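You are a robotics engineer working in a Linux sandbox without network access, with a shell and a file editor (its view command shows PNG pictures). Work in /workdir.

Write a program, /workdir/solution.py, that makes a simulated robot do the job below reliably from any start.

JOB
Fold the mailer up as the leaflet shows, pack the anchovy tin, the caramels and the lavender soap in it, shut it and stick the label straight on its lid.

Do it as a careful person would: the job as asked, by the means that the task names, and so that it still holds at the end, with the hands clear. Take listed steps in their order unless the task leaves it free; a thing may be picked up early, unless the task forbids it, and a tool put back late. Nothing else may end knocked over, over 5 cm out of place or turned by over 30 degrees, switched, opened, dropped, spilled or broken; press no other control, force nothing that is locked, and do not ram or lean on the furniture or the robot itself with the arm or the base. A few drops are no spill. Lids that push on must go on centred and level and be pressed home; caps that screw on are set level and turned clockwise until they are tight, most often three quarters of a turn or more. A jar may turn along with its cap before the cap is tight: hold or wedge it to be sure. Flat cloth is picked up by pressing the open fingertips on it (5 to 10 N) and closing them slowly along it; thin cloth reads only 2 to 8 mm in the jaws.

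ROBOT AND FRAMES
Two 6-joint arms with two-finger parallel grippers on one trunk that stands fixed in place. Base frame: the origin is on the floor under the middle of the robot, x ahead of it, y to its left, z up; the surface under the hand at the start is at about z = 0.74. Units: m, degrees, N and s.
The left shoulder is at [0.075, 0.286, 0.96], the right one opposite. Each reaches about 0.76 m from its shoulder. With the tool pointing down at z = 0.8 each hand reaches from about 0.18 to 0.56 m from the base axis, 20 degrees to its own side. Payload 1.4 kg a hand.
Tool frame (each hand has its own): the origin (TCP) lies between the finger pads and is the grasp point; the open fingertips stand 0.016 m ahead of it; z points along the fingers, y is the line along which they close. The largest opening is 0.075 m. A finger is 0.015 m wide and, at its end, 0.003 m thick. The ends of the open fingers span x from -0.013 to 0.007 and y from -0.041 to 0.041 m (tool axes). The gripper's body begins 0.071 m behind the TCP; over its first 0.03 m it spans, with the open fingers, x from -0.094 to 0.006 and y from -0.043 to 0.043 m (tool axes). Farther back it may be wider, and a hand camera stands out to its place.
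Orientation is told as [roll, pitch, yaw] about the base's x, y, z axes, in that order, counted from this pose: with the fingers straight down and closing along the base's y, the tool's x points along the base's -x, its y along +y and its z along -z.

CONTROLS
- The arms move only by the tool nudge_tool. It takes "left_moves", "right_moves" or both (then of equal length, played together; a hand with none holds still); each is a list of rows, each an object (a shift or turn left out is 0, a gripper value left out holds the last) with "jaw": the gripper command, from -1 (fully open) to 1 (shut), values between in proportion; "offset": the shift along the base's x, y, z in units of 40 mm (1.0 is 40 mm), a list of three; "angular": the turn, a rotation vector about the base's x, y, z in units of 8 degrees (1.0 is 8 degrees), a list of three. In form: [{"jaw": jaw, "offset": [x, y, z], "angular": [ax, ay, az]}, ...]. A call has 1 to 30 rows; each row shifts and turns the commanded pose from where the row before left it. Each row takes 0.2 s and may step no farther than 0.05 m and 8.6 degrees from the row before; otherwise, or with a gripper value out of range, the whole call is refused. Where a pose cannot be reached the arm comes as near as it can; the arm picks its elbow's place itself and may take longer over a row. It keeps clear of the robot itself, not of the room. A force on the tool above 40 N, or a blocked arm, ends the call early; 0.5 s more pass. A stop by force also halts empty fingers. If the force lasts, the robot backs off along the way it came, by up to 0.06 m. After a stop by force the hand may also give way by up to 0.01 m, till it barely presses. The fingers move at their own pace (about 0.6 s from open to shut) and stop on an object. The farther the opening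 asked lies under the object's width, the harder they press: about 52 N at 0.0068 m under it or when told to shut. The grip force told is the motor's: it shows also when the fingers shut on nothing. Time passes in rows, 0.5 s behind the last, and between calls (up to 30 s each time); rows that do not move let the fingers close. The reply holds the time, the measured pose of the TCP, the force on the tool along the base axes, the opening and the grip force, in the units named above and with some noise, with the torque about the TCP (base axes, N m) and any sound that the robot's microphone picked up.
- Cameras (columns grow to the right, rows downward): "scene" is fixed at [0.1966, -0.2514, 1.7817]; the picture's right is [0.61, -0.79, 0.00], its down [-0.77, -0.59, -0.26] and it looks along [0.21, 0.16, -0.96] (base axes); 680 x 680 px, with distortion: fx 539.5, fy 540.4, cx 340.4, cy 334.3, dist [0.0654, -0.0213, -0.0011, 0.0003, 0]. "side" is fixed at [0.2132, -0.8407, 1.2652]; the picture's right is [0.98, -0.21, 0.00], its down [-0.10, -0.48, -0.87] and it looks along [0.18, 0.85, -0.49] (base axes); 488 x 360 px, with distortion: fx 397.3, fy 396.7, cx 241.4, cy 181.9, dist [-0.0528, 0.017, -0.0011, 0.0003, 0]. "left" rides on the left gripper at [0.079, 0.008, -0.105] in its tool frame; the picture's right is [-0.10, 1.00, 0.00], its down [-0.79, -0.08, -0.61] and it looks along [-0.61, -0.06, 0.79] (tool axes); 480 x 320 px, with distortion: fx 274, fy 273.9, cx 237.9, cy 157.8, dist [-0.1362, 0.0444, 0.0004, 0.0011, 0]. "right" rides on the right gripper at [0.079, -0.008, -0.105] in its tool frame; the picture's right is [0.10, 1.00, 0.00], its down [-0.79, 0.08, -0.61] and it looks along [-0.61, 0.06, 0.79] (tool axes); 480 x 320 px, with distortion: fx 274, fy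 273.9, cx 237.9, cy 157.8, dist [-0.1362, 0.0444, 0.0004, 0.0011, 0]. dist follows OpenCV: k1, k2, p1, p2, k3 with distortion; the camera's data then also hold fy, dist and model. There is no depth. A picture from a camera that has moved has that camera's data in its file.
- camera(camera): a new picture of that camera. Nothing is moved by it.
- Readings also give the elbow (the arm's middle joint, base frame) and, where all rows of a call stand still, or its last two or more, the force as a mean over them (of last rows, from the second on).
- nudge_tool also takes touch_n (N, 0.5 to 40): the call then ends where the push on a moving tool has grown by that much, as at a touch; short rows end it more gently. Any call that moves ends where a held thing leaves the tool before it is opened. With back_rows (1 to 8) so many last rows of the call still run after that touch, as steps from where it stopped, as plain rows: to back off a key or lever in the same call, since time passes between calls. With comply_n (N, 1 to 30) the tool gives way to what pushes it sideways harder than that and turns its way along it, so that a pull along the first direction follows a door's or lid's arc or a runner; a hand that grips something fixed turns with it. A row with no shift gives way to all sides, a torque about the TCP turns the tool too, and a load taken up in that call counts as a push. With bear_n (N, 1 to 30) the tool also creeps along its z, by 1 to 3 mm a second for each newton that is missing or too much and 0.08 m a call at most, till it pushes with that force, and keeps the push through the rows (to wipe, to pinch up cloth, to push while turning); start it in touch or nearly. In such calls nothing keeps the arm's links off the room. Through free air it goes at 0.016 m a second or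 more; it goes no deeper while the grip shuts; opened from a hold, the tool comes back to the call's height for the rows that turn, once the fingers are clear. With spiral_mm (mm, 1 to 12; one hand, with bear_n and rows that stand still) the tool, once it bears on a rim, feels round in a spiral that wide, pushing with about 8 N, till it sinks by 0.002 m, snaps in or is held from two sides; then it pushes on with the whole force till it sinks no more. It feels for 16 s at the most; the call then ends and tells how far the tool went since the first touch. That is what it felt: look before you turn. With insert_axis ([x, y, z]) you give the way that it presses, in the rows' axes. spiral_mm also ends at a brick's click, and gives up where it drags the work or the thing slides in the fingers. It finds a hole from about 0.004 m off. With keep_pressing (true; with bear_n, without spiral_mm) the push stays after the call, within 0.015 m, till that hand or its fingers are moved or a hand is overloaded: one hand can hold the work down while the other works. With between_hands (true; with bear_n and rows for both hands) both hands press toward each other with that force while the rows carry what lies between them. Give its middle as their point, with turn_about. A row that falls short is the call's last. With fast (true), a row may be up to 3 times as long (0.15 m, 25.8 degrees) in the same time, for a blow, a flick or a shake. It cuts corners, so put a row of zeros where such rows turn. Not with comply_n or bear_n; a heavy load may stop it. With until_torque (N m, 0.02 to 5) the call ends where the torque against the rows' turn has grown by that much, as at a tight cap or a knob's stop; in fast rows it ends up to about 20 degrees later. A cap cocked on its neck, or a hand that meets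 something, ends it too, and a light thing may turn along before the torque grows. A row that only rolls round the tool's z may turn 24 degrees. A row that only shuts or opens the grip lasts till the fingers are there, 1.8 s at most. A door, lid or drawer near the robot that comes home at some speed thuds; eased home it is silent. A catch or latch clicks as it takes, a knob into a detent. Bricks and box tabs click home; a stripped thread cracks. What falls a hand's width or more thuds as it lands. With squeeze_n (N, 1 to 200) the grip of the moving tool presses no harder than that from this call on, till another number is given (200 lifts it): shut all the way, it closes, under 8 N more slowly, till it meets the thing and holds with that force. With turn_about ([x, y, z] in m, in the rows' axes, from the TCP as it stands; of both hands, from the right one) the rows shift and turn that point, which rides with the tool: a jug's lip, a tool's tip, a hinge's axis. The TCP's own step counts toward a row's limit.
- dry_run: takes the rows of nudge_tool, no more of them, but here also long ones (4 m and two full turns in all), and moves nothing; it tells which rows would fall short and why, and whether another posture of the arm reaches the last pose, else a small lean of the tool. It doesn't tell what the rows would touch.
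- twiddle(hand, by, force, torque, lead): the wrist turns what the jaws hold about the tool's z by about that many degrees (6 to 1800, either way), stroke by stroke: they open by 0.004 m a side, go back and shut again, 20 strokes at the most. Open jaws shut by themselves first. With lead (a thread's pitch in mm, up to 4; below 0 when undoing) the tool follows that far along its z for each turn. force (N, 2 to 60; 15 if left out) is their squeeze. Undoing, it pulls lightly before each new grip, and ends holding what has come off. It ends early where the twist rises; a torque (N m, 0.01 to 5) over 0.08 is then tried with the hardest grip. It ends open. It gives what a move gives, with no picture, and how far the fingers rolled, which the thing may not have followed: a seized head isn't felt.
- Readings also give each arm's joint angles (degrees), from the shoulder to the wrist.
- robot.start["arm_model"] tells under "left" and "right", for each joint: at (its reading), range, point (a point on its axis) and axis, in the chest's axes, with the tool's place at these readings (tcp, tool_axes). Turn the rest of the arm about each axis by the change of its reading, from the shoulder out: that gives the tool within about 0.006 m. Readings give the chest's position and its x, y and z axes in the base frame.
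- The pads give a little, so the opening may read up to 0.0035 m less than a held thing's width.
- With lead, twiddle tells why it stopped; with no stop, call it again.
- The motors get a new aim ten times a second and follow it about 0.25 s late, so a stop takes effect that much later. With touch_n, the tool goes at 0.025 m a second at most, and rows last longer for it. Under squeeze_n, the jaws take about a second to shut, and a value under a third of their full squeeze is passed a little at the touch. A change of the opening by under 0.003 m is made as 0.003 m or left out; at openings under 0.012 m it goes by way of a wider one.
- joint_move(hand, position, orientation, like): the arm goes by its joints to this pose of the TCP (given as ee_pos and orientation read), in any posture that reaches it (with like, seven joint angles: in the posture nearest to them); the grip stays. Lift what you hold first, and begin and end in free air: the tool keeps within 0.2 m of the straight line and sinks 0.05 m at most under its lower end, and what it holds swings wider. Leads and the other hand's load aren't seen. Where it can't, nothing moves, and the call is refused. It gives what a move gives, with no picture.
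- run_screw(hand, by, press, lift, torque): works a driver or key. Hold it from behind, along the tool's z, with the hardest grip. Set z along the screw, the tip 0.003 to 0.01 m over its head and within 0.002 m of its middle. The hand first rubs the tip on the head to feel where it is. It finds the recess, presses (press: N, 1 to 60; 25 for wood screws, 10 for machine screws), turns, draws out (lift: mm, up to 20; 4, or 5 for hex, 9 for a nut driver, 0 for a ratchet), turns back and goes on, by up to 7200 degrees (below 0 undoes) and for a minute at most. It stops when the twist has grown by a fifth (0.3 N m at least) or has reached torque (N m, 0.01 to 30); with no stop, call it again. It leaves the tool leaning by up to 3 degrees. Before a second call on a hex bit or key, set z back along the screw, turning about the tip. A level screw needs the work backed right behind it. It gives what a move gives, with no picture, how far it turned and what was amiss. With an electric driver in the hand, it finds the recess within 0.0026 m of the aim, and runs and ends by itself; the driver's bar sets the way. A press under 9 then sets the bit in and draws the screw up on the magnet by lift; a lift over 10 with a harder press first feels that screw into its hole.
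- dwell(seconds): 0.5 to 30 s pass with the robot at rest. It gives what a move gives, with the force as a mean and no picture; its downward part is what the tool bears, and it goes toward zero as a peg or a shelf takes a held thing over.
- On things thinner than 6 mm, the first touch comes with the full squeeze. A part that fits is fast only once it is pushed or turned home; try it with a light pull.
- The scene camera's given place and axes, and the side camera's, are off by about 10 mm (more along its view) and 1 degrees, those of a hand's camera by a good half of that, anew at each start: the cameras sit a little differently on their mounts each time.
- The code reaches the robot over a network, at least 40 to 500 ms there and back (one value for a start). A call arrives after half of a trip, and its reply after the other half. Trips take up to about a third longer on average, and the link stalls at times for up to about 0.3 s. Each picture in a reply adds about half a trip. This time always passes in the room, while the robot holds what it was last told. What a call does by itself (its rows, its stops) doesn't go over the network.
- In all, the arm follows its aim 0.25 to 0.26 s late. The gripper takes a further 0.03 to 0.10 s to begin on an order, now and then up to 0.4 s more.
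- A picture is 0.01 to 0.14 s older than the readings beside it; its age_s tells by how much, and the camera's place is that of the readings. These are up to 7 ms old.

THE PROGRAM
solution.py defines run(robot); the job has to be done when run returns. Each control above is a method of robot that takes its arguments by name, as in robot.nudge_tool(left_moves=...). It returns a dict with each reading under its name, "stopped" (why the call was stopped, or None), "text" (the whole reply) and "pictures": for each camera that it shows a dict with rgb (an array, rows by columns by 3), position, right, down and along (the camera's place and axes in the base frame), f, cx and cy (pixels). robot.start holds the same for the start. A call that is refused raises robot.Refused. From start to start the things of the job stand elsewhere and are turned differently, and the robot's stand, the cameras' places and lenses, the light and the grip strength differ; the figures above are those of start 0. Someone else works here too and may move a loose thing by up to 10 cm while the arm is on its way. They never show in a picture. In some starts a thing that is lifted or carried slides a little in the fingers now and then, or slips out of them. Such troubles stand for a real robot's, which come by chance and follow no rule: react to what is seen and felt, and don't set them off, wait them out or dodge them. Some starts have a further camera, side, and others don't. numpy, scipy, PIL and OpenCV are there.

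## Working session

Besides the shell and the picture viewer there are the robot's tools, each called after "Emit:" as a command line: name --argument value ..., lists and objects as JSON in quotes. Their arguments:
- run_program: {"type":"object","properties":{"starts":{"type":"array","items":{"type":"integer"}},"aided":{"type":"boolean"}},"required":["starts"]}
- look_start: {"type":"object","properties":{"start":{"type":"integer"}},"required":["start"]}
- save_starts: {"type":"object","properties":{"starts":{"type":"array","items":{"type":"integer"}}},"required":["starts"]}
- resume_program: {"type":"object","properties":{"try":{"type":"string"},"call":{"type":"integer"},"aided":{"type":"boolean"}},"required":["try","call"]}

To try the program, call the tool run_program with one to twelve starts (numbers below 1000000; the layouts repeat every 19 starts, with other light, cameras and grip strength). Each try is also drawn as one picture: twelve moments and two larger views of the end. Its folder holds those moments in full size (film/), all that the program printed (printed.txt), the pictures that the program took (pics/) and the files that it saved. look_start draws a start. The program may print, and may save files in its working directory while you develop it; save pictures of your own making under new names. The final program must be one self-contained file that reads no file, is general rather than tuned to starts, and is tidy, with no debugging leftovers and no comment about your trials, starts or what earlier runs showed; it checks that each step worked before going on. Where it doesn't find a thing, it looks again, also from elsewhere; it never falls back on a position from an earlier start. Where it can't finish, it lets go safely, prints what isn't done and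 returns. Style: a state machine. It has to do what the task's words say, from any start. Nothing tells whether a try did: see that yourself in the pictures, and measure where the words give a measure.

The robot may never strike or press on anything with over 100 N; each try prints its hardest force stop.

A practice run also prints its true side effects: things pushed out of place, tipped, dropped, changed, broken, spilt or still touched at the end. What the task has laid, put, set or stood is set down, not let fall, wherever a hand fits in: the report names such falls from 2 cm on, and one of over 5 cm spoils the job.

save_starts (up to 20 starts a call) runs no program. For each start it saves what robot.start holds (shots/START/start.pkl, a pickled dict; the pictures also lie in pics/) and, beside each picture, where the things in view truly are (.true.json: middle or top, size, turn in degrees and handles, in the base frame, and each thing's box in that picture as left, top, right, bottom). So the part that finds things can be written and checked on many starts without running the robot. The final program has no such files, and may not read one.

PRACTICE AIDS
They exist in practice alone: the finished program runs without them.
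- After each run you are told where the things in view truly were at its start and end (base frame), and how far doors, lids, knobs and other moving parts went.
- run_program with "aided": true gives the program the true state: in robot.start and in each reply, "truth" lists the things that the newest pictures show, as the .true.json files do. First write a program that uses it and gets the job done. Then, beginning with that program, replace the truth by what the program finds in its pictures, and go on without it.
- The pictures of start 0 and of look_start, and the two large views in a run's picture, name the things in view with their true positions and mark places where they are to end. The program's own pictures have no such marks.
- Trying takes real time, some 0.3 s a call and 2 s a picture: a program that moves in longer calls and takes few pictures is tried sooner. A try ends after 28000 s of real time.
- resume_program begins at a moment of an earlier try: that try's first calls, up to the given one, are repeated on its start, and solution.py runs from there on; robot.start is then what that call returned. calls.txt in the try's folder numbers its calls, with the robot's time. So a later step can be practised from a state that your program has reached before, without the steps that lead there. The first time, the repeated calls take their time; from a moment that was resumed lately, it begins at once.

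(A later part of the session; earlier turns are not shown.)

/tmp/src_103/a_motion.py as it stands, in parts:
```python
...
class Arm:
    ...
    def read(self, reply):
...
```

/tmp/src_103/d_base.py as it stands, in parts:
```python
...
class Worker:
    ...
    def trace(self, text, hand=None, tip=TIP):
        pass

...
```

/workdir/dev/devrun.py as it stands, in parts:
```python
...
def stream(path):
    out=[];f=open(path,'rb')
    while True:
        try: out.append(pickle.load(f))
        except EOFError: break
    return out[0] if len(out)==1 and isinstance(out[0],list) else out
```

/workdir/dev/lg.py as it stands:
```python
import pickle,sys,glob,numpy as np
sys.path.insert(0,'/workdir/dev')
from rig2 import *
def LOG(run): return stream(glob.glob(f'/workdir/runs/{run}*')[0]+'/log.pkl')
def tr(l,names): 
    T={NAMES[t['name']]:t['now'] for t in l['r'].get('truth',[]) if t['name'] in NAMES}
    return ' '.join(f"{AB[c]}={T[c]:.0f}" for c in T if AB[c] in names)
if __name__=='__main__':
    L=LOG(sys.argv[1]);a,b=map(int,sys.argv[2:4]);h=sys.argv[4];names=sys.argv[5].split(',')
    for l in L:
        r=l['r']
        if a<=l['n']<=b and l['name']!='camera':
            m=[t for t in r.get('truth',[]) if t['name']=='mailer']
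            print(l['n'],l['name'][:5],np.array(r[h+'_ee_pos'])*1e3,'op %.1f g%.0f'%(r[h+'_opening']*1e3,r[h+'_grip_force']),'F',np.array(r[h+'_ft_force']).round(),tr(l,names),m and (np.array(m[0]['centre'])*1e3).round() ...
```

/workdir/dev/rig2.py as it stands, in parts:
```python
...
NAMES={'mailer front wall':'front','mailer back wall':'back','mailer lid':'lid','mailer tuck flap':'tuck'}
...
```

```bash
cd /workdir; cat src/e_fold.py
```

```text
# ---------------------------------------------------------------- folding

def pad(R, facing, opening=0.075):
    """The inner corner of that fingertip whose pad faces the given way."""
    return SPINE - np.array([0, opening / 2, 0]) * np.sign(R[:, 1] @ facing)


def behind_edge(T, edge, R, tip, depth):
    """The tool pose in which a finger lies against an edge of the panel T and reaches behind it."""
    along = R[:, 2] - max(0.0, R[:, 2] @ T[:3, 2]) * T[:3, 2]
    return tip_at(place(T, edge) + depth * unit(along), R, tip)


FLANK = np.array([-0.016, 0, 0.004])  # a point on the fingers' slanting edge
PALM = np.array([0.005, 0, -0.071])  # the edge of the gripper's body, between the fingers


class Folder(Worker):
    """The moves that fold the mailer up. The hand that is named works; the other holds."""

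    def __init__(self, hands):
        super().__init__(hands)
        self.locked, self.folds, self.holder = set(), {}, None

    def hold(self, hand, x, y, R, force=20.0, height=0.1, raised=0.0):
        """Press the mailer down with the shut fingers, at a spot that may be raised by so much till then."""
        self.approach(hand, tip_at([x, y, 0.015 + raised], R), height, SHUT)
        self.holder = hand
        self.go(hand, tip_at([x, y, CARD], R), step=0.005, push=-3 * UP)
        self.bear_down(hand, force)

    def bear_down(self, hand, force, rows=3):
        """Press down with a force, or with less where the joints' friction brings its reading near the robot's limit."""
        self.press(hand, -0.7 * force * UP, rows)
        self.press(hand, -min(force, 0.7 * force + 31 - length(self.hands[hand].force)) * UP)

    @staticmethod
    def on_side(hand, x, twist, lean=43):
        """The pose in which the shut fingers lie on top of a finished side."""
        return tip_at([x, SIDE[hand] * 0.092, 0.067], rz(-SIDE[hand] * twist) @ sided(hand, 90, 0, -lean), FLANK)

    def hold_side(self, hand, twist=8.0, x=-0.004):
        """Hold the mailer down by a side: on the flat strip, or on the top once it is rolled."""
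        if hand not in self.locked:
            return self.hold(hand, -0.008, SIDE[hand] * 0.142, sided(hand, 30, 4, -33), 22)
        self.approach(hand, shifted(self.on_side(hand, x, twist), 0.013 * UP), 0.10, SHUT)
        self.hands[hand].contact, self.holder = FLANK, hand
        self.go(hand, self.on_side(hand, x, twist), step=0.004, push=-2 * UP)
        self.bear_down(hand, 20, 7)

    def let_go(self, hand, height=0.1):
        """Ease the push, lift the fingers off, and draw them back along their length if their tips were pressing."""
        arm = self.hands[hand]
        self.press(hand, -2 * UP, 4)
        if arm.contact is FLANK:
            self.hands.go(hand, shifted(arm.goal, 0.03 * UP), step=0.008)
            arm.contact = TIP
            return
        here = arm.pose
        back = -here[:3, 2] / max(0.5, -here[2, 2])
        self.hands.go(hand, shifted(here, 0.012 * UP), step=0.006)
        self.hands.go(hand, shifted(here, 0.012 * UP + (height - 0.012) * back))

    def reach_edge(self, hand, edge, inward, R, force):
        """Set an open finger on the table beside a flat panel and push its pad against the cut edge.

        Gives the height at which the fingertip reads there.
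        """
        arm = self.hands[hand]
        arm.contact = tip = pad(R, inward)
        for down in (3.0, 4.5, 6.0):
            self.go(hand, tip_at(edge - 0.011 * inward + 0.008 * UP, R, tip), step=0.008, rest=1, free=True)
            self.go(hand, tip_at(edge - 0.008 * inward, R, tip), step=0.003, push=-3 * UP, rest=1)
            ground = np.clip(place(arm.pose, tip)[2] - TABLE, -0.004, 0.005)
            self.trace("down", hand, tip)
            self.go(hand, tip_at(edge + ground * UP, R, tip), step=0.002, push=(2 + down / 2) * inward - down * UP)
            self.press(hand, force * inward - down * UP)
            self.trace("edge", hand, tip)
            if place(arm.pose, tip)[2] - TABLE < ground + 0.0006:
                break
            self.press(hand, -1.0 * UP)
        self.press(hand, force * inward + 0.5 * UP)
        return ground

    def swing(self, hand, crease, goal, station, force=0.0, most=10.0, step=6.0, gain=150.0, rows=3):
        """Turn a crease to an angle; station(angle) gives the pose, the way the panel moves and a further push.

        The push that the crease needs is found on the way, from how far the fingertip trails, and is given
        back; None tells that the finger has slipped off the edge against which it pushed.
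        """
        arm, start = self.hands[hand], self.angles[crease]
        marks = np.linspace(start, goal, int(abs(goal - start) / step) + 2)
        for last, mark in zip(marks, marks[1:]):
            poses, normals, pushes = zip(*[station(a) for a in np.linspace(last, mark, rows + 1)[1:]])
            self.angles[crease] = mark
            for _ in range(3):
                self.follow({hand: poses}, pushes={hand: [p + force * n for p, n in zip(pushes, normals)]})
                miss = (place(arm.goal, arm.contact) - place(arm.pose, arm.contact)) @ self.box[:3, :3]
                self.trace(f"swing {mark:.0f} force {force:.1f}", hand, arm.contact)
                if length(pushes[-1]) > 5 and miss @ unit(pushes[-1]) < -0.022:
                    return None
                lag = miss @ normals[-1]
                spent, force = force >= most, np.clip(force + gain * lag, 0.0, most)
                if lag < 0.006 or spent or not gain:
                    break
                poses, normals, pushes = poses[-1:] * 2, normals[-1:] * 2, pushes[-1:] * 2
        return force

    def set_crease(self, hand, crease, station, force, seconds=8.0):
        """Hold a fold till it has set, and ease it back to where it will rest."""
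        fold = self.folds[crease] = self.angles[crease]
        self.hands.call("dwell", seconds=seconds)
        self.trace("held", hand, self.hands[hand].contact)
        rest = 0.62 * (fold - 5)
        angles = np.linspace(fold, rest - 4, int((fold - rest) / 6) + 2)[1:]
        poses, normals, _ = zip(*[station(a) for a in angles])
        self.angles[crease] = rest
        self.follow({hand: poses}, pushes={hand: [n * force * max(0.0, (a - rest) / (fold - rest) - 0.3) for a, n in zip(angles, normals)]})

    def pry(self, hand, crease, station, lift, step):
        """Lift a flat panel by the grip of a pad on its cut edge, so far that it stays a little raised."""
        self.swing(hand, crease, step / 2, station, 0.5, gain=0, rows=7)
        if self.swing(hand, crease, lift, station, 2.0, gain=0, step=2 * step, rows=7) is None:
            station(1.0)
            self.angles[crease] = 1.0
        else:
            self.hands.call("dwell", seconds=3)
            self.swing(hand, crease, 10, station, 0.0, gain=0, step=2 * step, rows=5)

    def leave(self, hand, away, distance=0.04):
        """Move off a panel, and back along the fingers."""
        arm = self.hands[hand]
        off = shifted(arm.goal, self.box[:3, :3] @ away)
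        self.hands.go(hand, off, shifted(off, -distance * off[:3, 2]), step=0.015)
        arm.contact = TIP

    # ------------------------------------------------------------ front and back

    def crease_walls(self, hand):
        """Crease the back wall by lifting all that lies before it, and the front wall on the way down."""
        s, helper = SIDE[hand], OTHER[hand]
        edge, ground = np.array([-0.1208, s * 0.036, 0.0]), 0.0

        def lifted(a):
            return inverse(folded({"back": a})["back"])

        def prying(a):
            T, R = lifted(a), sided(hand, -97, 5, -15)
            return tip_at(place(T, edge) + ground * UP, R, pad(R, AHEAD)), T[:3, 2], 8 * T[:3, 0]

        def resting(a):
            T, R = lifted(a), sided(hand, -92, 24, -24)
            return behind_edge(T, edge, R, pad(R, AHEAD), 0.018), T[:3, 2], T[:3, 0] * np.interp(a, [20, 50], [2.5, 0])

        def on_floor(a):
            return tip_at(place(lifted(a), [0.015, -s * 0.02, CARD + 0.001]), sided(helper, np.interp(a, [10, 35], [-20, -65]), 0, -32))

        bent = self.angles["back"]
        self.approach(hand, shifted(prying(0)[0] if bent < 5 else resting(bent)[0], [-0.012 - 0.0003 * bent, 0, 0.03]), 0.06, OPEN)
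        self.hold(helper, 0.092, -s * 0.02, sided(helper, -72, -5, -40), 20, 0.08, 0.0008 * bent * (self.sight.root == "floor"))
        self.sight.root = "back"
        for lift in (38, 42, 44):
            if self.angles["back"] < 5:
                self.angles["back"] = 0.0
                ground = self.reach_edge(hand, edge, AHEAD, prying(0)[0][:3, :3], 8)
                self.pry(hand, "back", prying, lift, 7)
                self.leave(hand, -0.012 * AHEAD, 0.0)
                self.check({("back",): (0, 24)})
        self.expect(self.angles["back"] >= 5, "the front edge of the blank didn't come up")
        first = self.angles["back"] = max(self.angles["back"] - 1, 7)
        self.go(hand, shifted(resting(first)[0], [-0.02, 0, 0]), step=0.01, rest=1, free=True)
        self.hands[hand].contact = pad(resting(first)[0][:3, :3], AHEAD)
        self.go(hand, resting(first)[0], step=0.004, push=resting(first)[2])
        self.press(helper, -14 * UP)
        force = self.swing(hand, "back", 72, resting, 1.0, most=3, step=8, gain=50, rows=4)
        self.set_crease(hand, "back", resting, force, 6)

        rest = self.angles["back"]
        self.let_go(helper, 0.06)
        self.go(helper, shifted(on_floor(rest), 0.02 * UP), on_floor(rest), step=0.015, rest=1)
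        down = np.linspace(rest, 7, 12)
        self.follow({helper: [on_floor(a) for a in down], hand: [resting(a - 1)[0] for a in down]})
        self.trace("tipped", hand, self.hands[hand].contact)
        self.sight.root, self.angles["front"] = "floor", 20.0
        station = self.front_station(hand, 0.036, 3.0, 0.075)
        pose, normal, push = station(20)
        self.follow({helper: line(on_floor(7), on_floor(0), 0.0012), hand: [pose] * 5}, pushes={helper: -22 * UP, hand: push + 2 * normal})
        self.trace("pressed", hand, self.hands[hand].contact)
        self.swing(hand, "front", 40, station, 2.5, most=8, step=5, gain=150)
        self.press(helper, -15 * UP)
        force = self.swing(hand, "front", 70, station, 2.5, most=5, step=8, gain=100)
        self.set_crease(hand, "front", station, force, 5)
        self.leave(hand, -0.008 * AHEAD, 0.03)
        self.let_go(helper, 0.08)

    @staticmethod
    def front_station(hand, y, along, opening):
        def station(a):
            T = folded({"front": a})["front"]
            R = sided(hand, np.interp(a, [70, 150], [-92, -102]), np.interp(a, [60, 110, 150], [24, 12, 17]), -22)
            edge = [np.interp(a, [110, 150], [-0.1208, -0.114]), SIDE[hand] * y, 0]
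            return behind_edge(T, edge, R, pad(R, AHEAD, opening), 0.015), T[:3, 2], T[:3, 0] * np.interp(a, [25, 55], [along, 0])
        return station

    def overfold_front(self, hand, fold):
        """Push the front wall far over, so that it springs back to upright."""
        helper, station = OTHER[hand], self.front_station(hand, 0.06, 1.5, 0.04)
        self.hold(helper, 0.018, SIDE[helper] * 0.083, sided(helper, 90, 5, -40), 18)
        self.approach(hand, shifted(station(self.angles["front"])[0], [-0.012, 0, 0]), 0.09, jaws_at(0.04))
        self.hands[hand].contact = pad(station(0)[0][:3, :3], AHEAD, 0.04)
        force = self.swing(hand, "front", fold, station, 1.0, most=5, step=10, gain=100)
        self.set_crease(hand, "front", station, force)
        self.leave(hand, -0.012 * AHEAD)
        self.let_go(helper, 0.08)

    def overfold_back(self, hand, fold):
        """Push the back wall over by a wing of the lid, and farther on by the foot of the lid."""
        s, helper = SIDE[hand], OTHER[hand]

        def station(a):
            T = folded({**self.angles, "back": a})["lid"]
            R = sided(hand, 30, np.interp(a, [45, 80], [16, 3]), np.interp(a, [60, 110], [-58, -45]))
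            return behind_edge(T, [0.185, s * 0.14, 0], R, SPINE, np.interp(a, [35, 60, 102, 130], [0.016, 0.025, 0.03, 0.08])), T[:3, 2], np.zeros(3)

        if fold < 110:
            self.hold(helper, -0.025, -s * 0.045, sided(helper, -90, 16, -28), 15)
        else:
            self.hold_side(helper)
        self.approach(hand, shifted(station(self.angles["back"] - 6)[0], s * 0.045 * LEFT), 0.05, SHUT)
        self.go(hand, station(self.angles["back"] - 6)[0], step=0.015, rest=1, free=True)
        self.trace("behind", hand, SPINE)
        self.hands[hand].contact = SPINE
        force = self.swing(hand, "back", fold, station, 0.5, most=5, step=8, gain=80)
        self.set_crease(hand, "back", station, force)
        self.go(hand, tip_at(place(station(self.angles["back"] - 6)[0], TIP) + s * 0.05 * LEFT, sided(hand, 30, 16, -50)))
        self.hands[hand].contact = TIP
        self.let_go(helper, 0.08)

    # ------------------------------------------------------------ ears

    def fold_ear(self, hand, end, fold):
        """Push an ear round low down, where the push hardly moves its wall."""
        s, ear, helper = SIDE[hand], f"{hand} {end} ear", OTHER[hand]
        x, swings = {"front": (-0.075, [(58, 20, -13), (60, 16, -18), (50, 16, -17)]),
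                     "back": (0.075, [(40, -12, -30), (52, 12, -31), (62, 20, -29)])}[end]

        def station(a):
            T = folded({**self.angles, ear: a})[ear]
            R = sided(hand, *[np.interp(a, [0, 70, 145], k) for k in zip(*swings)])
            return tip_at(place(T, [x, s * 0.138, -0.005]), R), T[:3, 2], np.zeros(3)

        self.hold_side(helper)
        self.approach(hand, shifted(station(self.angles[ear] - 18)[0], [0, 0.04 * s, 0.02]), 0.05, SHUT)
        self.go(hand, station(self.angles[ear] - 18)[0], step=0.012, rest=1, free=True)
        force = self.swing(hand, ear, fold, station, 0.7, most=3, step=10, gain=80)
        self.set_crease(hand, ear, station, min(force, 1.2))
        self.leave(hand, -0.012 * station(self.angles[ear])[1], 0.08)
        self.let_go(helper)

    # ------------------------------------------------------------ sides

    def bend_side(self, hand, outer, roll):
        """Take a side strip to be bent so; gives the pose of its inner wall."""
        self.angles.update({hand + " outer": outer, hand + " top": roll / 2, hand + " inner": roll / 2})
        return folded(self.angles)[hand + " inner"]

    def strip_end(self, hand):
        """How high the end of a side strip stands."""
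        return place(folded(self.angles)[hand + " inner"], [0, SIDE[hand] * 0.227, 0])[2]

    def pry_side(self, hand):
        """Lift the end of a flat strip by its cut edge, far enough for it to stay a little raised."""
        s, ground = SIDE[hand], 0.0
        edge, inward, R = np.array([-0.014, s * 0.227, 0.0]), -s * LEFT, sided(hand, 4, 21, -5)

        def prying(a):
            end = place(self.bend_side(hand, 1, 2 * a), edge)
            chord = unit(np.array([edge[0], s * 0.0983, 0]) - end)
            return tip_at(end + ground * UP, R, pad(R, inward)), s * np.cross(chord, AHEAD), chord * np.interp(a, [15, 25], [9, 7])

        self.approach(hand, shifted(prying(0)[0], -0.012 * inward + 0.03 * UP), 0.06, OPEN)
        ground = self.reach_edge(hand, edge, inward, R, 9)
        self.angles[hand + " inner"] = 0.0
        self.pry(hand, hand + " inner", prying, 22, 4.5)
        self.leave(hand, -0.015 * inward, 0.0)
        self.check({(hand + " top", hand + " inner"): (0, 22)})

    def raise_side(self, hand):
        """Get a finger under the raised end of a strip, pinch it, and crease its outer wall."""
        s, arm, helper = SIDE[hand], self.hands[hand], OTHER[hand]
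        edge, inward, opening = np.array([-0.005, s * 0.227, 0.0]), -s * LEFT, 0.05

        def under(k):
            T = self.bend_side(hand, outer + k * (18 - outer), roll + k * (24 - roll))
            R = sided(hand, 0, 15, np.interp(k, [0, 1], [-32, -42]))
            depth = min(0.03, (place(T, edge)[2] - 0.003) / -R[2, 2])
            return behind_edge(T, edge, R, pad(R, inward, opening), depth), T[:3, 2], -s * T[:3, 1]

        def pinched(*bends):
            T = self.bend_side(hand, *bends)
            return tip_at(place(T, [-0.002, s * 0.197, CARD / 2]), T[:3, :3] @ rx(-s * 90) @ aim(0, 20, 0))

        self.hold(helper, 0.025, -s * 0.032, sided(helper, -99, 22, -27), 24)
        for _ in range(3):
            if self.strip_end(hand) < 0.011:
                self.pry_side(hand)
        self.expect(self.strip_end(hand) >= 0.011, f"the end of the {hand} strip didn't come up")
        outer, roll = self.angles[hand + " outer"], self.angles[hand + " top"] + self.angles[hand + " inner"]
        first = under(0)[0]
        if length(place(self.box @ first, TIP) - arm.tip) > 0.07:
            self.approach(hand, shifted(first, -0.025 * inward + 0.02 * UP), 0.06, jaws_at(opening))
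        self.go(hand, shifted(first, -0.025 * inward + 0.002 * UP), step=0.01, jaw=jaws_at(opening), rest=1, free=True)
        arm.contact = pad(first[:3, :3], inward, opening)
        self.go(hand, first, step=0.005, push=1.5 * inward)
        self.trace("under", hand, arm.contact)
        for k in (0.33, 0.66, 1.0):
            pose, normal, push = under(k)
            self.go(hand, pose, step=0.006, push=push + 1.2 * normal)
        arm.contact = TIP
        self.go(hand, pinched(25, 27), step=0.004, jaw=SHUT, squeeze_n=20, rest=4)
        self.trace(f"pinched {arm.opening}", hand)
        for stops in (np.linspace((25, 27), (55, 16), 8), np.linspace((55, 16), (86, 8), 8)):
            self.follow({hand: [pinched(*a) for a in stops[1:]]}, pushes={hand: 1.5 * inward})
        self.hands.call("dwell", seconds=6)
        self.trace("held", hand)
        self.follow({hand: [pinched(*a) for a in np.linspace((86, 8), (50, 16), 8)[1:]]})
        self.hands.grip(hand, jaws_at(0.03), squeeze_n=200)
        self.leave(hand, np.zeros(3), 0.05)
        self.let_go(helper)

    def draw_ears(self, hand, twist):
        """Lay the fingers across the top edges of the ears and draw them to the middle: that pulls their walls upright.

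        Walls that lean out put their ears in the way of the sides.
        """
        s, R = SIDE[hand], rz(-SIDE[hand] * twist) @ sided(hand, 90, 0, -46)
        # For each stroke: the push, and its stops as the place ahead and up, the opening and the roll toward the back.
        strokes = [(8, [(-0.046, 0.063, 0.0, 0), (-0.029, 0.059, 0.0, 0)]),
                   (18, [(0.006, 0.065, 0.074, 2), (0.001, 0.058, 0.046, 5), (0.001, 0.057, 0.046, -2)])]

        def over(x, z, _, roll):
            return tip_at([x, s * 0.101, z], ry(roll) @ R, FLANK)

        self.approach(hand, shifted(over(*strokes[0][1][0]), 0.012 * UP), 0.10, SHUT)
        self.hands[hand].contact, self.holder = FLANK, hand
        for force, stops in strokes[int(self.angles["front"] > 87):]:
            self.go(hand, shifted(over(*stops[0]), 0.012 * UP), step=0.01, jaw=jaws_at(stops[0][2]), rest=2, free=True)
            self.go(hand, over(*stops[0]), step=0.004, push=-2 * UP)
            self.press(hand, -0.7 * force * UP)
            for last, stop in zip(stops, stops[1:]):
                path = np.linspace(last, stop, 11 if last is stops[0] else 3)[1:]
                self.follow({hand: [over(*k) for k in path]}, {hand: jaws_at(path[:, 2])}, {hand: -force * UP}, rest=2)
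                self.trace("drawn", hand, FLANK)
            if stops is strokes[0][1]:
                self.go(hand, shifted(over(*stops[-1]), 0.012 * UP), step=0.004)
        self.hands.call("dwell", seconds=25)
        self.angles.update(front=87.0, back=86.0)
        self.let_go(hand)

    def roll_side(self, hand, twist):
        """One open finger turns the inner wall over and down while the other backs the outer wall; then they pinch the side."""
        s, helper = SIDE[hand], OTHER[hand]
        # For each stop: the place of each fingertip outward and up (mm), the push outward and up (N), their place ahead and their lean.
        stops = [[172, 64, 211, 25, 0, 0, -8, 24], [150, 76, 189, 37, -0.7, 0.3, -8, 24], [122, 85, 161, 46, -1.2, 0.1, -8, 24],
                 [92, 85, 131, 46, -2.2, -1.2, -8, 24], [85, 76, 118, 44, -3, -6, -8, 24], [81, 66, 108, 42, -4, -10, -8, 24],
                 [77, 55, 103, 38, -3, -10, -8, 26], [74, 43, 103, 34, -1, -6, -6, 28], [75, 31, 103, 30, 0, -3, 4, 34]]

        def station(stop):
            lead, trail = np.array([[stop[6], s * stop[0], stop[1]], [stop[6], s * stop[2], stop[3]]]) / 1000
            R = rx(-s * np.degrees(np.arctan2(stop[1] - stop[3], stop[2] - stop[0]))) @ aim(0, stop[7], 0)
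            return tip_at((lead + trail) / 2, R), jaws_at(min(0.075, length(lead - trail))), [0, s * stop[4], stop[5]]

        if self.angles[hand + " top"] + self.angles[hand + " inner"] > 70:
            stops[1:7] = [[150, 82, 183, 46, 0, 0, -8, 24], [112, 82, 141, 50, -0.3, 0, -8, 24], [92, 80, 115, 54, -1, 0, -8, 24],
                          [83, 78, 103, 56, -1.5, -0.5, -8, 24], [81, 68, 102, 50, -1, -3, -8, 24], [78, 58, 102, 44, -1, -6, -8, 26]]
        if helper not in self.locked:
            self.draw_ears(helper, twist)
        self.hold_side(helper, twist)
        first = station(stops[0])[0]
        self.approach(hand, shifted(first, [0, s * 0.035, 0.02]), 0.05, OPEN)
        self.go(hand, first, rest=1, free=True)
        self.hands.heard = ""
        for last, stop in zip(stops, stops[1:]):
            poses, jaws, pushes = zip(*[station(k) for k in np.linspace(last, stop, 5)[1:]])
            self.follow({hand: poses}, {hand: jaws}, {hand: pushes}, squeeze_n=200)
            self.trace(f"rolled {stop[:4]} {self.hands[hand].opening}", hand)
            lag = (place(self.hands[hand].goal, TIP) - self.hands[hand].tip) @ self.box[:3, 1:3]
            self.expect(length(lag) < 0.02, f"the {hand} strip has caught on something")
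        self.bend_side(hand, 90, 180)
        for squeeze in (10, 15):
            if hand not in self.locked:
                self.lock_side(hand, squeeze)
        self.hands.grip(hand, jaws_at(0.03), squeeze_n=200)
        self.go(hand, *[station(stops[k])[0] for k in (-3, 3, 2)], step=0.012, jaw=jaws_at(0.04))
        self.let_go(helper)
        if hand not in self.locked:
            self.angles.update({hand + " outer": 52.0, hand + " top": 34.0, hand + " inner": 70.0})

    def lock_side(self, hand, squeeze):
        """Tilt the hand that pinches a side till its palm presses on the top, and the tabs click into their slots.

        A firm pinch brings the tabs over the slots, a light one keeps them there, and the open jaws let them slide home.
        """
        s, arm, helper = SIDE[hand], self.hands[hand], OTHER[hand]
        inward, hold = -s * LEFT, self.hands[helper].push

        def over(z, roll):
            return tip_at([-0.028, s * 0.094, z], rx(s * roll) @ aim(0, 48, 0), PALM)

        self.go(hand, shifted(over(0.081, 0), 0.01 * inward), step=0.004, jaw=jaws_at(0.038), push=-UP, squeeze_n=200)
        arm.contact = PALM
        self.go(hand, shifted(over(0.073, 0), 0.01 * inward), step=0.002, push=-20 * UP, rest=15)
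        self.trace(f"pressed 10 {arm.opening} {arm.force}", hand, PALM)
        self.go(hand, shifted(over(0.079, 0), 0.01 * inward), step=0.002, push=-UP)
        self.go(hand, over(0.081, 0), step=0.002, jaw=SHUT, squeeze_n=30, rest=6)
        self.trace(f"pinched {arm.opening}", hand, PALM)
        self.hands.grip(hand, jaws_at(0.016), squeeze_n=200)
        self.go(hand, over(0.080, 4), step=0.002, jaw=SHUT, squeeze_n=squeeze, rest=7)
        self.trace(f"pinched {arm.opening}", hand, PALM)
        try:
            for force in (10, 17, 24):
                self.go(hand, over(0.075, 5), step=0.002, push=force * (0.1 * inward - UP), rest=3)
                self.trace(f"pressed {force} {arm.opening} {arm.force}", hand, PALM)
                if "click" in self.hands.heard:
                    break
            self.go(hand, over(0.074, 9), step=0.002, push=14 * (0.15 * inward - UP), rest=1)
            for force in (14, 20, 26, 31, 35):
                self.go(hand, over(0.073, 9), step=0.002, push=force * (0.1 * inward - UP), rest=4, jaw=jaws_at(0.016), squeeze_n=200)
                self.trace(f"pressed {force} {arm.opening} {arm.force}", hand, PALM)
                if "click" in self.hands.heard and force > 22:
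                    break
        except Overload:
            self.hands.press(helper, hold)
        if "click" in self.hands.heard:
            self.lock(hand)
        self.press(hand, -2 * UP, 6)
        arm.contact = TIP

    def lock(self, side):
        """A side that is locked holds its ears and the front and back walls square."""
        self.locked.add(side)
        self.square |= {"front", "back"} | {f"{side} {part}" for part in ("outer", "top", "inner", "front ear", "back ear")}
        self.angles.update(dict.fromkeys(self.square, 90.0))
```

```bash
cd /workdir; awk '/== fold the left back ear/{f=1} f' runs/103_start64/trace.txt | grep -v "locate mailer\|swing" | cut -c1-190 | head -120
```

```text
  [661] == fold the left back ear in ('left', 'back', 142)
  [662] room r 37
  [666] SEE mailer  341 173 y7.4 err -7 -0 -0.6 RFE=89(84) 0.2s
  [670] room l 22
  [673] SEE mailer  341 172 y7.4 err -7 -1 -0.6 RFE=89(84) 0.1s
  [691] held l [32.4 64.3 21.6] miss [-1.1  0.8  1.7] felt [-0.3  0.1 -0.2]
  [698] room l 60
  [700] room r 112
  [705] SEE mailer  341 173 y7.5 err -7 -0 -0.5 B=78(77) LBE=85(82) 0.4s
  [705] scan left back ear 85 80 -0
  [705] SEE mailer  341 173 y7.5 err -7 -0 -0.5 RFE=87(84) 0.4s
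--- snapshot at call 705
  [705] rooms [22.]
  [705] == raise the right side ('right',)
  [706] room l 23
  [710] SEE mailer  341 173 y7.4 err -7 -0 -0.6 LFE=85(83) 0.2s
  [714] room r 41
  [717] SEE mailer  344 172 y7.5 err -8 -0 -0.5 0.1s
  [720] down r [ -15.7 -238.2   -0.2] miss [1.7 3.2 0.2] felt [ 0.2  0.4 -3.7]
  [722] edge r [ -16.9 -223.7    0.4] miss [ 2.9 -3.3 -0.6] felt [ 1.1  8.7 -5.5]
  [733] SEE mailer  345 172 y7.5 err -7 -0 -0.5 RT=15(1) RI=16(32) 0.2s
  [733] scan right top 15 16 -1
  [733] SEE mailer  345 172 y7.5 err -7 -0 -0.5 RT=15(1) RI=17(32) 0.2s
  [735] under r [   7.2 -196.2   15.4] miss [-4.8 -6.5 -5.8] felt [-0.1  0.8 -1. ]
  [739] pinched 0.0205 r [  -4.1 -180.7   48.8] miss [2.1 2.1 6.2] felt [ 0.2  0.5 -0.2]
   [740] STOPPED stopped in row 4 (left hand): the force on the tool passed its limit at 46 N (the readings are from after the stop); the commanded pose is now the measured one
  !! stopped in row 4 (left hand): the force on the tool passed its limit at 46 N (the readings are from after the stop); the commanded pose is now the measured one ['raise_side', 'follow', 
While working: stopped in row 4 (left hand): the force on the tool passed its limit at 46 N (the readings are from after the stop); the commanded pose is now the measured one
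  [746] room r 88
  [749] room l 60
  [754] SEE mailer  346 173 y7.1 err -7 0 0.1 RO=52 RT=8(0) RI=8(31) 0.5s
  [754] scan right outer 52 8 167
  [754] scan right top 8 8 0
  [754] SEE mailer  345 173 y7.1 err -8 0 0.1 RO=5 RT=10(0) RI=11(31) 0.5s
  [754] locate feeder 67 0.93
  [754] SEE feeder  423 -216 y25.8 err -9 2 -0.2 0.1s
  [754] locate anchovy tin 97 0.95
  [754] SEE anchovy tin  378 528 y26.6 err -6 -3 -0.4 0.1s
  [754] locate caramels 100 0.99
  [754] SEE caramels  502 476 y118.5 err -6 -3 -0.5 0.1s
  [754] locate lavender soap 39 1.00
  [754] SEE lavender soap  604 -124 y86.2 err -10 0 0.2 0.1s
--- snapshot at call 754
  [754] rooms [22.]
  [754] == raise the right side ('right',)
  [755] room l 21
  [759] SEE mailer  345 174 y7.0 err -8 1 0.0 RO=2 RT=12 RI=13 0.2s
  [763] room r 10
  [766] SEE mailer  348 173 y6.9 err -8 0 -0.1 RT=14(0) RI=14(31) 0.1s
  [769] under r [   5.6 -200.    12.1] miss [-3.3 -5.1 -5.3] felt [ 0.4  1.5 -2.1]
  [773] pinched 0.0239 r [  -4.5 -181.7   49.1] miss [2.5 3.2 5.9] felt [ 0.3  0.9 -0.7]
  [776] held r [  -4.1 -105.1  107.7] miss [ 2.1  4.4 -7.9] felt [ 0.7  2.3 -2.1]
  [783] room l 59
  [785] room r 83
  [790] SEE mailer  349 173 y6.8 err -8 -0 -0.2 RO=36(36) RT=14(1) RI=18(32) 0.2s
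  [790] scan right outer 36 36 -1
  [790] scan right top 14 16 9
  [790] SEE mailer  349 173 y6.8 err -8 -0 -0.2 RT=16(1) RI=17(32) 0.2s
--- snapshot at call 790
  [790] rooms [22. 22.]
  [790] == roll the right side in ('right', 8)
  [791] room l 11
  [795] SEE mailer  350 173 y6.8 err -7 -0 -0.2 RI=17(32) 0.2s
  [799] drawn l [-33.9 101.6  58. ] miss [ 4.9 -0.6  1. ] felt [  0.7  -2.6 -10.6]
  [804] drawn l [  9.5 101.5  57.7] miss [-8.5 -0.5  0.3] felt [ -2.    0.4 -17.4]
  [805] drawn l [  9.2 102.   54.6] miss [-8.2 -1.   2.4] felt [ -2.1   1.2 -16.1]
  [810] room l 40
  [814] SEE mailer  349 172 y7.0 err -8 -1 -0.0 F=87(86) B=86(88) L=-4 LFE=87(82) RT=17(1) RI=17(32) 0.2s
  [819] room r 8
  [822] search mailer 0.79
  [822] SEE mailer  349 174 y7.0 err -8 1 0.0 RT=16(1) RI=17(32) 1.1s
  [825] rolled [150, 76, 189, 37] 0.0549 r [  -6.6 -166.3   59.8] miss [-1.4 -3.2 -3.3] felt [-0.9 -0.8  0.3]
  [826] rolled [122, 85, 161, 46] 0.0549 r [  -6.7 -137.1   69.6] miss [-1.3 -4.4 -4.1] felt [-1.  -0.8  0.1]
  [827] rolled [92, 85, 131, 46] 0.0549 r [  -5.3 -106.1   71.6] miss [-2.7 -5.4 -6.1] felt [-0.5  0.8 -1.3]
  [828] rolled [85, 76, 118, 44] 0.0456 r [ -5.9 -95.1  61.5] miss [-2.1 -6.4 -1.5] felt [-1.2 -0.1 -4.1]
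  [829] rolled [81, 66, 108, 42] 0.0363 r [-12.8 -94.1  41.6] miss [ 4.8 -0.4 12.4] felt [-2.3 -1.1 -4.2]
  [830] rolled [77, 55, 103, 38] 0.031 r [-19.9 -90.3  28.8] miss [11.9  0.3 17.7] felt [-1.5 -2.  -2.8]
  [831] rolled [74, 43, 103, 34] 0.0307 r [-20.3 -87.6  25.1] miss [14.3 -0.9 13.4] felt [ 0.1 -1.7 -1.8]
  [832] rolled [75, 31, 103, 30] 0.0285 r [-16.9 -89.   21.9] miss [20.9 -0.   8.6] felt [ 2.5 -1.  -1.6]
  [834] pressed 10 0.0363 [-4.  -0.4 25.9] r [-41.2 -86.6  72.8] miss [13.2  2.6  0.2] felt [  7.1   3.2 -30. ]
  [836] pinched 0.009 r [-33.6 -96.4  77.2] miss [5.6 2.4 3.8] felt [ 1.9  0.8 -1.2]
  [838] pinched 0.0127 r [-32.3 -92.7  80.3] miss [ 4.3 -1.3 -0.3] felt [ 1.1 -0.5 -0.1]
  [839] pressed 10 0.0118 [-3.9 -7.9 12.5] r [-33.4 -93.   73.2] miss [ 5.4 -1.   1.8] felt [  2.    1.  -13.2]
  [840] pressed 17 0.0124 [-4.5 -7.3 19.2] r [-34.  -92.6  71.7] miss [ 6.  -1.4  3.3] felt [  2.7   2.1 -20.9]
  [841] pressed 24 0.0127 [-4.  -7.1 25. ] r [-34.9 -92.2  70.7] miss [ 6.9 -1.8  4.3] felt [  3.6   3.2 -28.9]
  [843] pressed 14 0.0167 [-2.4 -3.1 15.6] r [-32.8 -90.5  71. ] miss [ 4.8 -3.5  2. ] felt [  2.5   1.3 -18.1]
  [844] pressed 20 0.0167 [-2.  -4.5 21. ] r [-33.7 -90.4  69.9] miss [ 5.7 -3.6  3.1] felt [  2.7   1.8 -24.1]
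  [845] pressed 26 0.017 [-4.6 -7.6 26.6] r [-34.6 -90.1  68.9] miss [ 6.6 -3.9  4.1] felt [  3.5   2.7 -30.9]
  [846] pressed 31 0.017 [-3.  -4.7 28.9] r [-36.9 -92.8  62.7] miss [ 8.9 -1.2 10.3] felt [  3.2   3.1 -34.8]
   [847] STOPPED stopped in row 3 (right hand): the arm was blocked; the commanded pose is now the measured one
  !! stopped in row 3 (right hand): the arm was blocked; the commanded pose is now the measured one ['go', 'go', 'follow', 'send', 'play']
While working: stopped in row 3 (right hand): the arm was blocked; the commanded pose is now the measured one
  [854] room r 112
  [857] room l 59
  [862] SEE mailer  349 171 y6.5 err -7 -0 -0.5 B=88 LFE=83(82) LW=-2(-2) RO=77(52) RT=90(39) RI=90(79) 0.3s
  [862] scan right outer 77 72 21
  [862] scan right top 90 68 5
  [862] scan right inner 90 84 -1
  [862] scan front 86 88 10
  [862] scan back 88 88 -3
  [862] scan left front ear 83 80 1
  [862] scan left back ear 85 84 0
  [862] SEE mailer  349 171 y6.5 err -7 -0 -0.5 RO=69(52) RT=67(39) RI=90(79) 0.3s
  [862] locate feeder 68 0.91
  [862] SEE feeder  423 -217 y25.8 err -9 1 -0.2 0.1s
  [862] locate anchovy tin 97 0.96
  [862] SEE anchovy tin  378 528 y26.6 err -6 -3 -0.4 0.1s
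  [862] locate caramels 98 0.99
  [862] SEE caramels  502 476 y118.6 err -6 -3 -0.4 0.1s
  [862] locate lavender soap 39 1.00
  [862] SEE lavender soap  604 -124 y85.9 err -10 -0 -0.1 0.0s
--- snapshot at call 862
  [862] rooms [22. 22.]
  [862] == roll the right side in ('right', 8)
  [863] room l 13
  [867] SEE mailer  349 171 y6.3 err -7 -0 -0.7 RT=67(39) 0.1s
  [871] drawn l [-37.7 100.9  58.3] miss [8.7 0.1 0.7] felt [ 1.6 -1.5 -9.5]
  [876] drawn l [ 13.1 102.4  57.5] miss [-12.1  -1.4   0.5] felt [ -1.7   0.6 -17.1]
  [877] drawn l [ 13.  102.4  54.3] miss [-12.   -1.4   2.7] felt [ -2.7   1.7 -15.3]
  [882] room l 38
```

```bash
cd /workdir/dev; cat > sd1.py <<'E'
import sys,glob,re
from lg import *
for d in sorted(sum([glob.glob(f'/workdir/runs/{r}_start*') for r in sys.argv[1:]],[])):
    L={l['n']:l for l in stream(d+'/log.pkl')};T=open(d+'/trace.txt').read().split('\n')
    def ang(n,h):
        o={}
        for k in range(n,max(n-8,0),-1):
            for t in L[k]['r'].get('truth',[]):
                if t['name'] in NAMES: o.setdefault(NAMES[t['name']],t['now'])
        return '/'.join('%.0f'%o.get(h+' '+c,np.nan) for c in('outer','top','inner'))
    s=d.split('/')[-1].ljust(12);step=''
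    for t in T:
        m=re.match(r'\s*\[(\d+)\] (.*)',t)
        if not m: continue
        n,x=int(m[1]),m[2]
        if x.startswith('=='):
            step=x;h='left' if 'left side' in x else 'right'
            if 'raise the' in x and 'side' in x: s+=' |'+h[0].upper()
            if 'roll the' in x: s+=' roll@'+ang(n,h)
        if 'side' in step and 'raise' in step:
            if x.startswith('under'): s+=' u'+ang(n,h)
            if x.startswith('pinched'): s+=' p%.0f'%(float(x.split()[1])*1e3)
        if 'roll' in step and x.startswith('rolled [81, 66'): s+=' >'+ang(n,h)
    print(s)
E
python sd1.py 098 099 103
```

```text
098_start1   |R |R |R u-0/10/13 p21 roll@38/12/13 >86/89/30 |L u0/1/16 p19 roll@42/1/16 >88/98/28
098_start12  |R u1/2/29 p21 roll@40/1/26 >90/55/64 |L u1/6/25 p24 roll@40/5/23 >89/80/44
098_start13 
098_start14  |R u2/11/20 p21 roll@39/10/18 >64/9/2 roll@41/16/24 >61/14/1
098_start15  |R u1/2/30 p24 roll@39/1/27 >90/37/98 roll@52/43/74 >80/23/100
098_start16  |R u-0/1/18 p6 roll@44/1/17 >90/67/38 |L u2/6/26 p11 roll@41/5/22 >87/84/44
098_start17  |R u-0/1/20 p18 roll@43/3/21 >90/66/45 roll@52/43/68 >80/22/102 roll@51/30/76 >83/18/110 roll@52/34/80 >81/18/106
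098_start18  |R u-0/0/17 p16 roll@43/1/19 >90/66/40 |L u1/6/26 p11 roll@38/5/23 >87/87/42
098_start3   |R u0/2/17 p24 roll@44/1/16 >90/67/34 |L u1/6/28 p24 roll@39/4/24 >87/86/45
098_start4  
098_start6   |R u1/6/27 p10 roll@40/4/23 >90/20/110 roll@52/42/76 >79/28/95 roll@51/35/81 >80/20/103
098_start7   |R u-0/1/19 p21 roll@42/3/22 >90/66/47 |L u1/7/26 p21 roll@34/5/22 >90/82/41
099_start19  |R u-0/2/19 p15 roll@44/1/17 >89/94/31 |L u0/4/22 p15 roll@42/4/21 >90/79/38 roll@50/57/31 roll@50/58/33 roll@50/58/34
099_start20  |R |R |R |R u-0/8/15 p24 roll@40/10/16 >90/66/38 |L u2/7/27 p23 roll@38/5/23 >87/85/44
099_start21  |R u1/2/30 p15 roll@41/1/26 >90/70/51 |L u1/4/26 p11 roll@40/3/24 >86/83/45 roll@50/54/27 >67/35/83 roll@50/26/65
099_start23 
099_start24  |R u1/5/27 p16 roll@38/4/24 >87/84/44 |L u1/2/27 p12 |L u38/1/25 p10 roll@45/-1/19 >88/83/46 roll@50/54/28 >69/22/96 roll@52/23/67
099_start25  |R u1/6/24 p15 roll@39/6/22 >90/79/42 |L u2/6/25 p19 roll@39/5/22 >89/82/42
099_start27  |R u2/2/30 p22 roll@39/1/27 >85/74/53 |L u1/2/27 p21 roll@40/1/25 >89/78/46 roll@50/51/28 >69/31/87 roll@52/29/63
099_start30  |R u0/5/28 p21 roll@39/4/25 >90/75/47 |L u0/8/23 p24 roll@38/7/21 >90/85/37 roll@50/57/30
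099_start32  |R u1/2/31 p15 roll@38/1/27 >90/75/50 |L u1/2/32 p15 roll@38/1/29 >90/56/69
099_start33  |R u0/2/30 p21 roll@38/1/27 >90/65/54 |L u1/2/32 p21 roll@38/1/28 >88/66/62
099_start34  |R u2/4/30 p20 roll@37/4/28 >86/74/56 |L u1/4/26 p18 roll@43/3/21 >87/85/44
099_start36  |R u0/2/18 p21 roll@44/1/17 >90/94/30 |L u1/2/29 p23 roll@39/1/26 >90/69/57
103_start19  |R u1/3/29 p14 roll@40/1/25 >88/81/48 |L u4/11/9 p15 roll@43/10/8 >90/99/19
103_start23  |R u-0/4/16 p24 roll@43/5/17 >89/98/31 |L u1/6/27 p21 roll@37/5/24 >90/77/46
103_start24  |R u1/2/28 p15 roll@39/1/25 >90/81/46 |L u1/5/25 p15 roll@43/3/21 >87/86/42
103_start33  |R u1/5/28 p24 roll@38/4/25 >90/71/51 |L u1/5/28 p24 roll@38/4/25 >86/82/48
103_start38  |R u1/4/29 p15 roll@38/3/26 >90/73/51 |L u1/2/27 p15 roll@42/1/24 >86/81/47
103_start39  |R u4/14/16 p24 roll@41/11/12 >88/95/30 |L u1/8/26 p21 roll@37/7/24 >90/68/47
103_start42  |R u1/7/24 p24 roll@40/5/21 roll@40/5/21 roll@39/5/21 >88/90/40 |L u1/10/20 p24 roll@37/9/19 >90/81/36
103_start45  |R u6/8/10 p24 roll@46/9/10 >90/98/22 |L u2/5/28 p21 roll@36/4/25 >85/79/48
103_start48  |R u1/6/27 p21 roll@37/5/24 >90/80/45 |L u0/5/22 p24 roll@42/4/20 >90/84/38
103_start56  |R u1/5/26 p2 roll@41/3/22 >90/77/44 |L u1/5/25 p15 roll@39/4/22 >90/70/41
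103_start64  |R u2/3/37 p20 |R u2/2/34 p24 roll@36/1/32 >86/12/122 roll@52/39/79 roll@52/38/78 roll@52/38/78 roll@52/38/78
103_start76  |R u-0/1/18 p10 roll@43/3/20 >89/85/39 |L u1/6/26 p15 roll@38/5/25 >89/77/45
```

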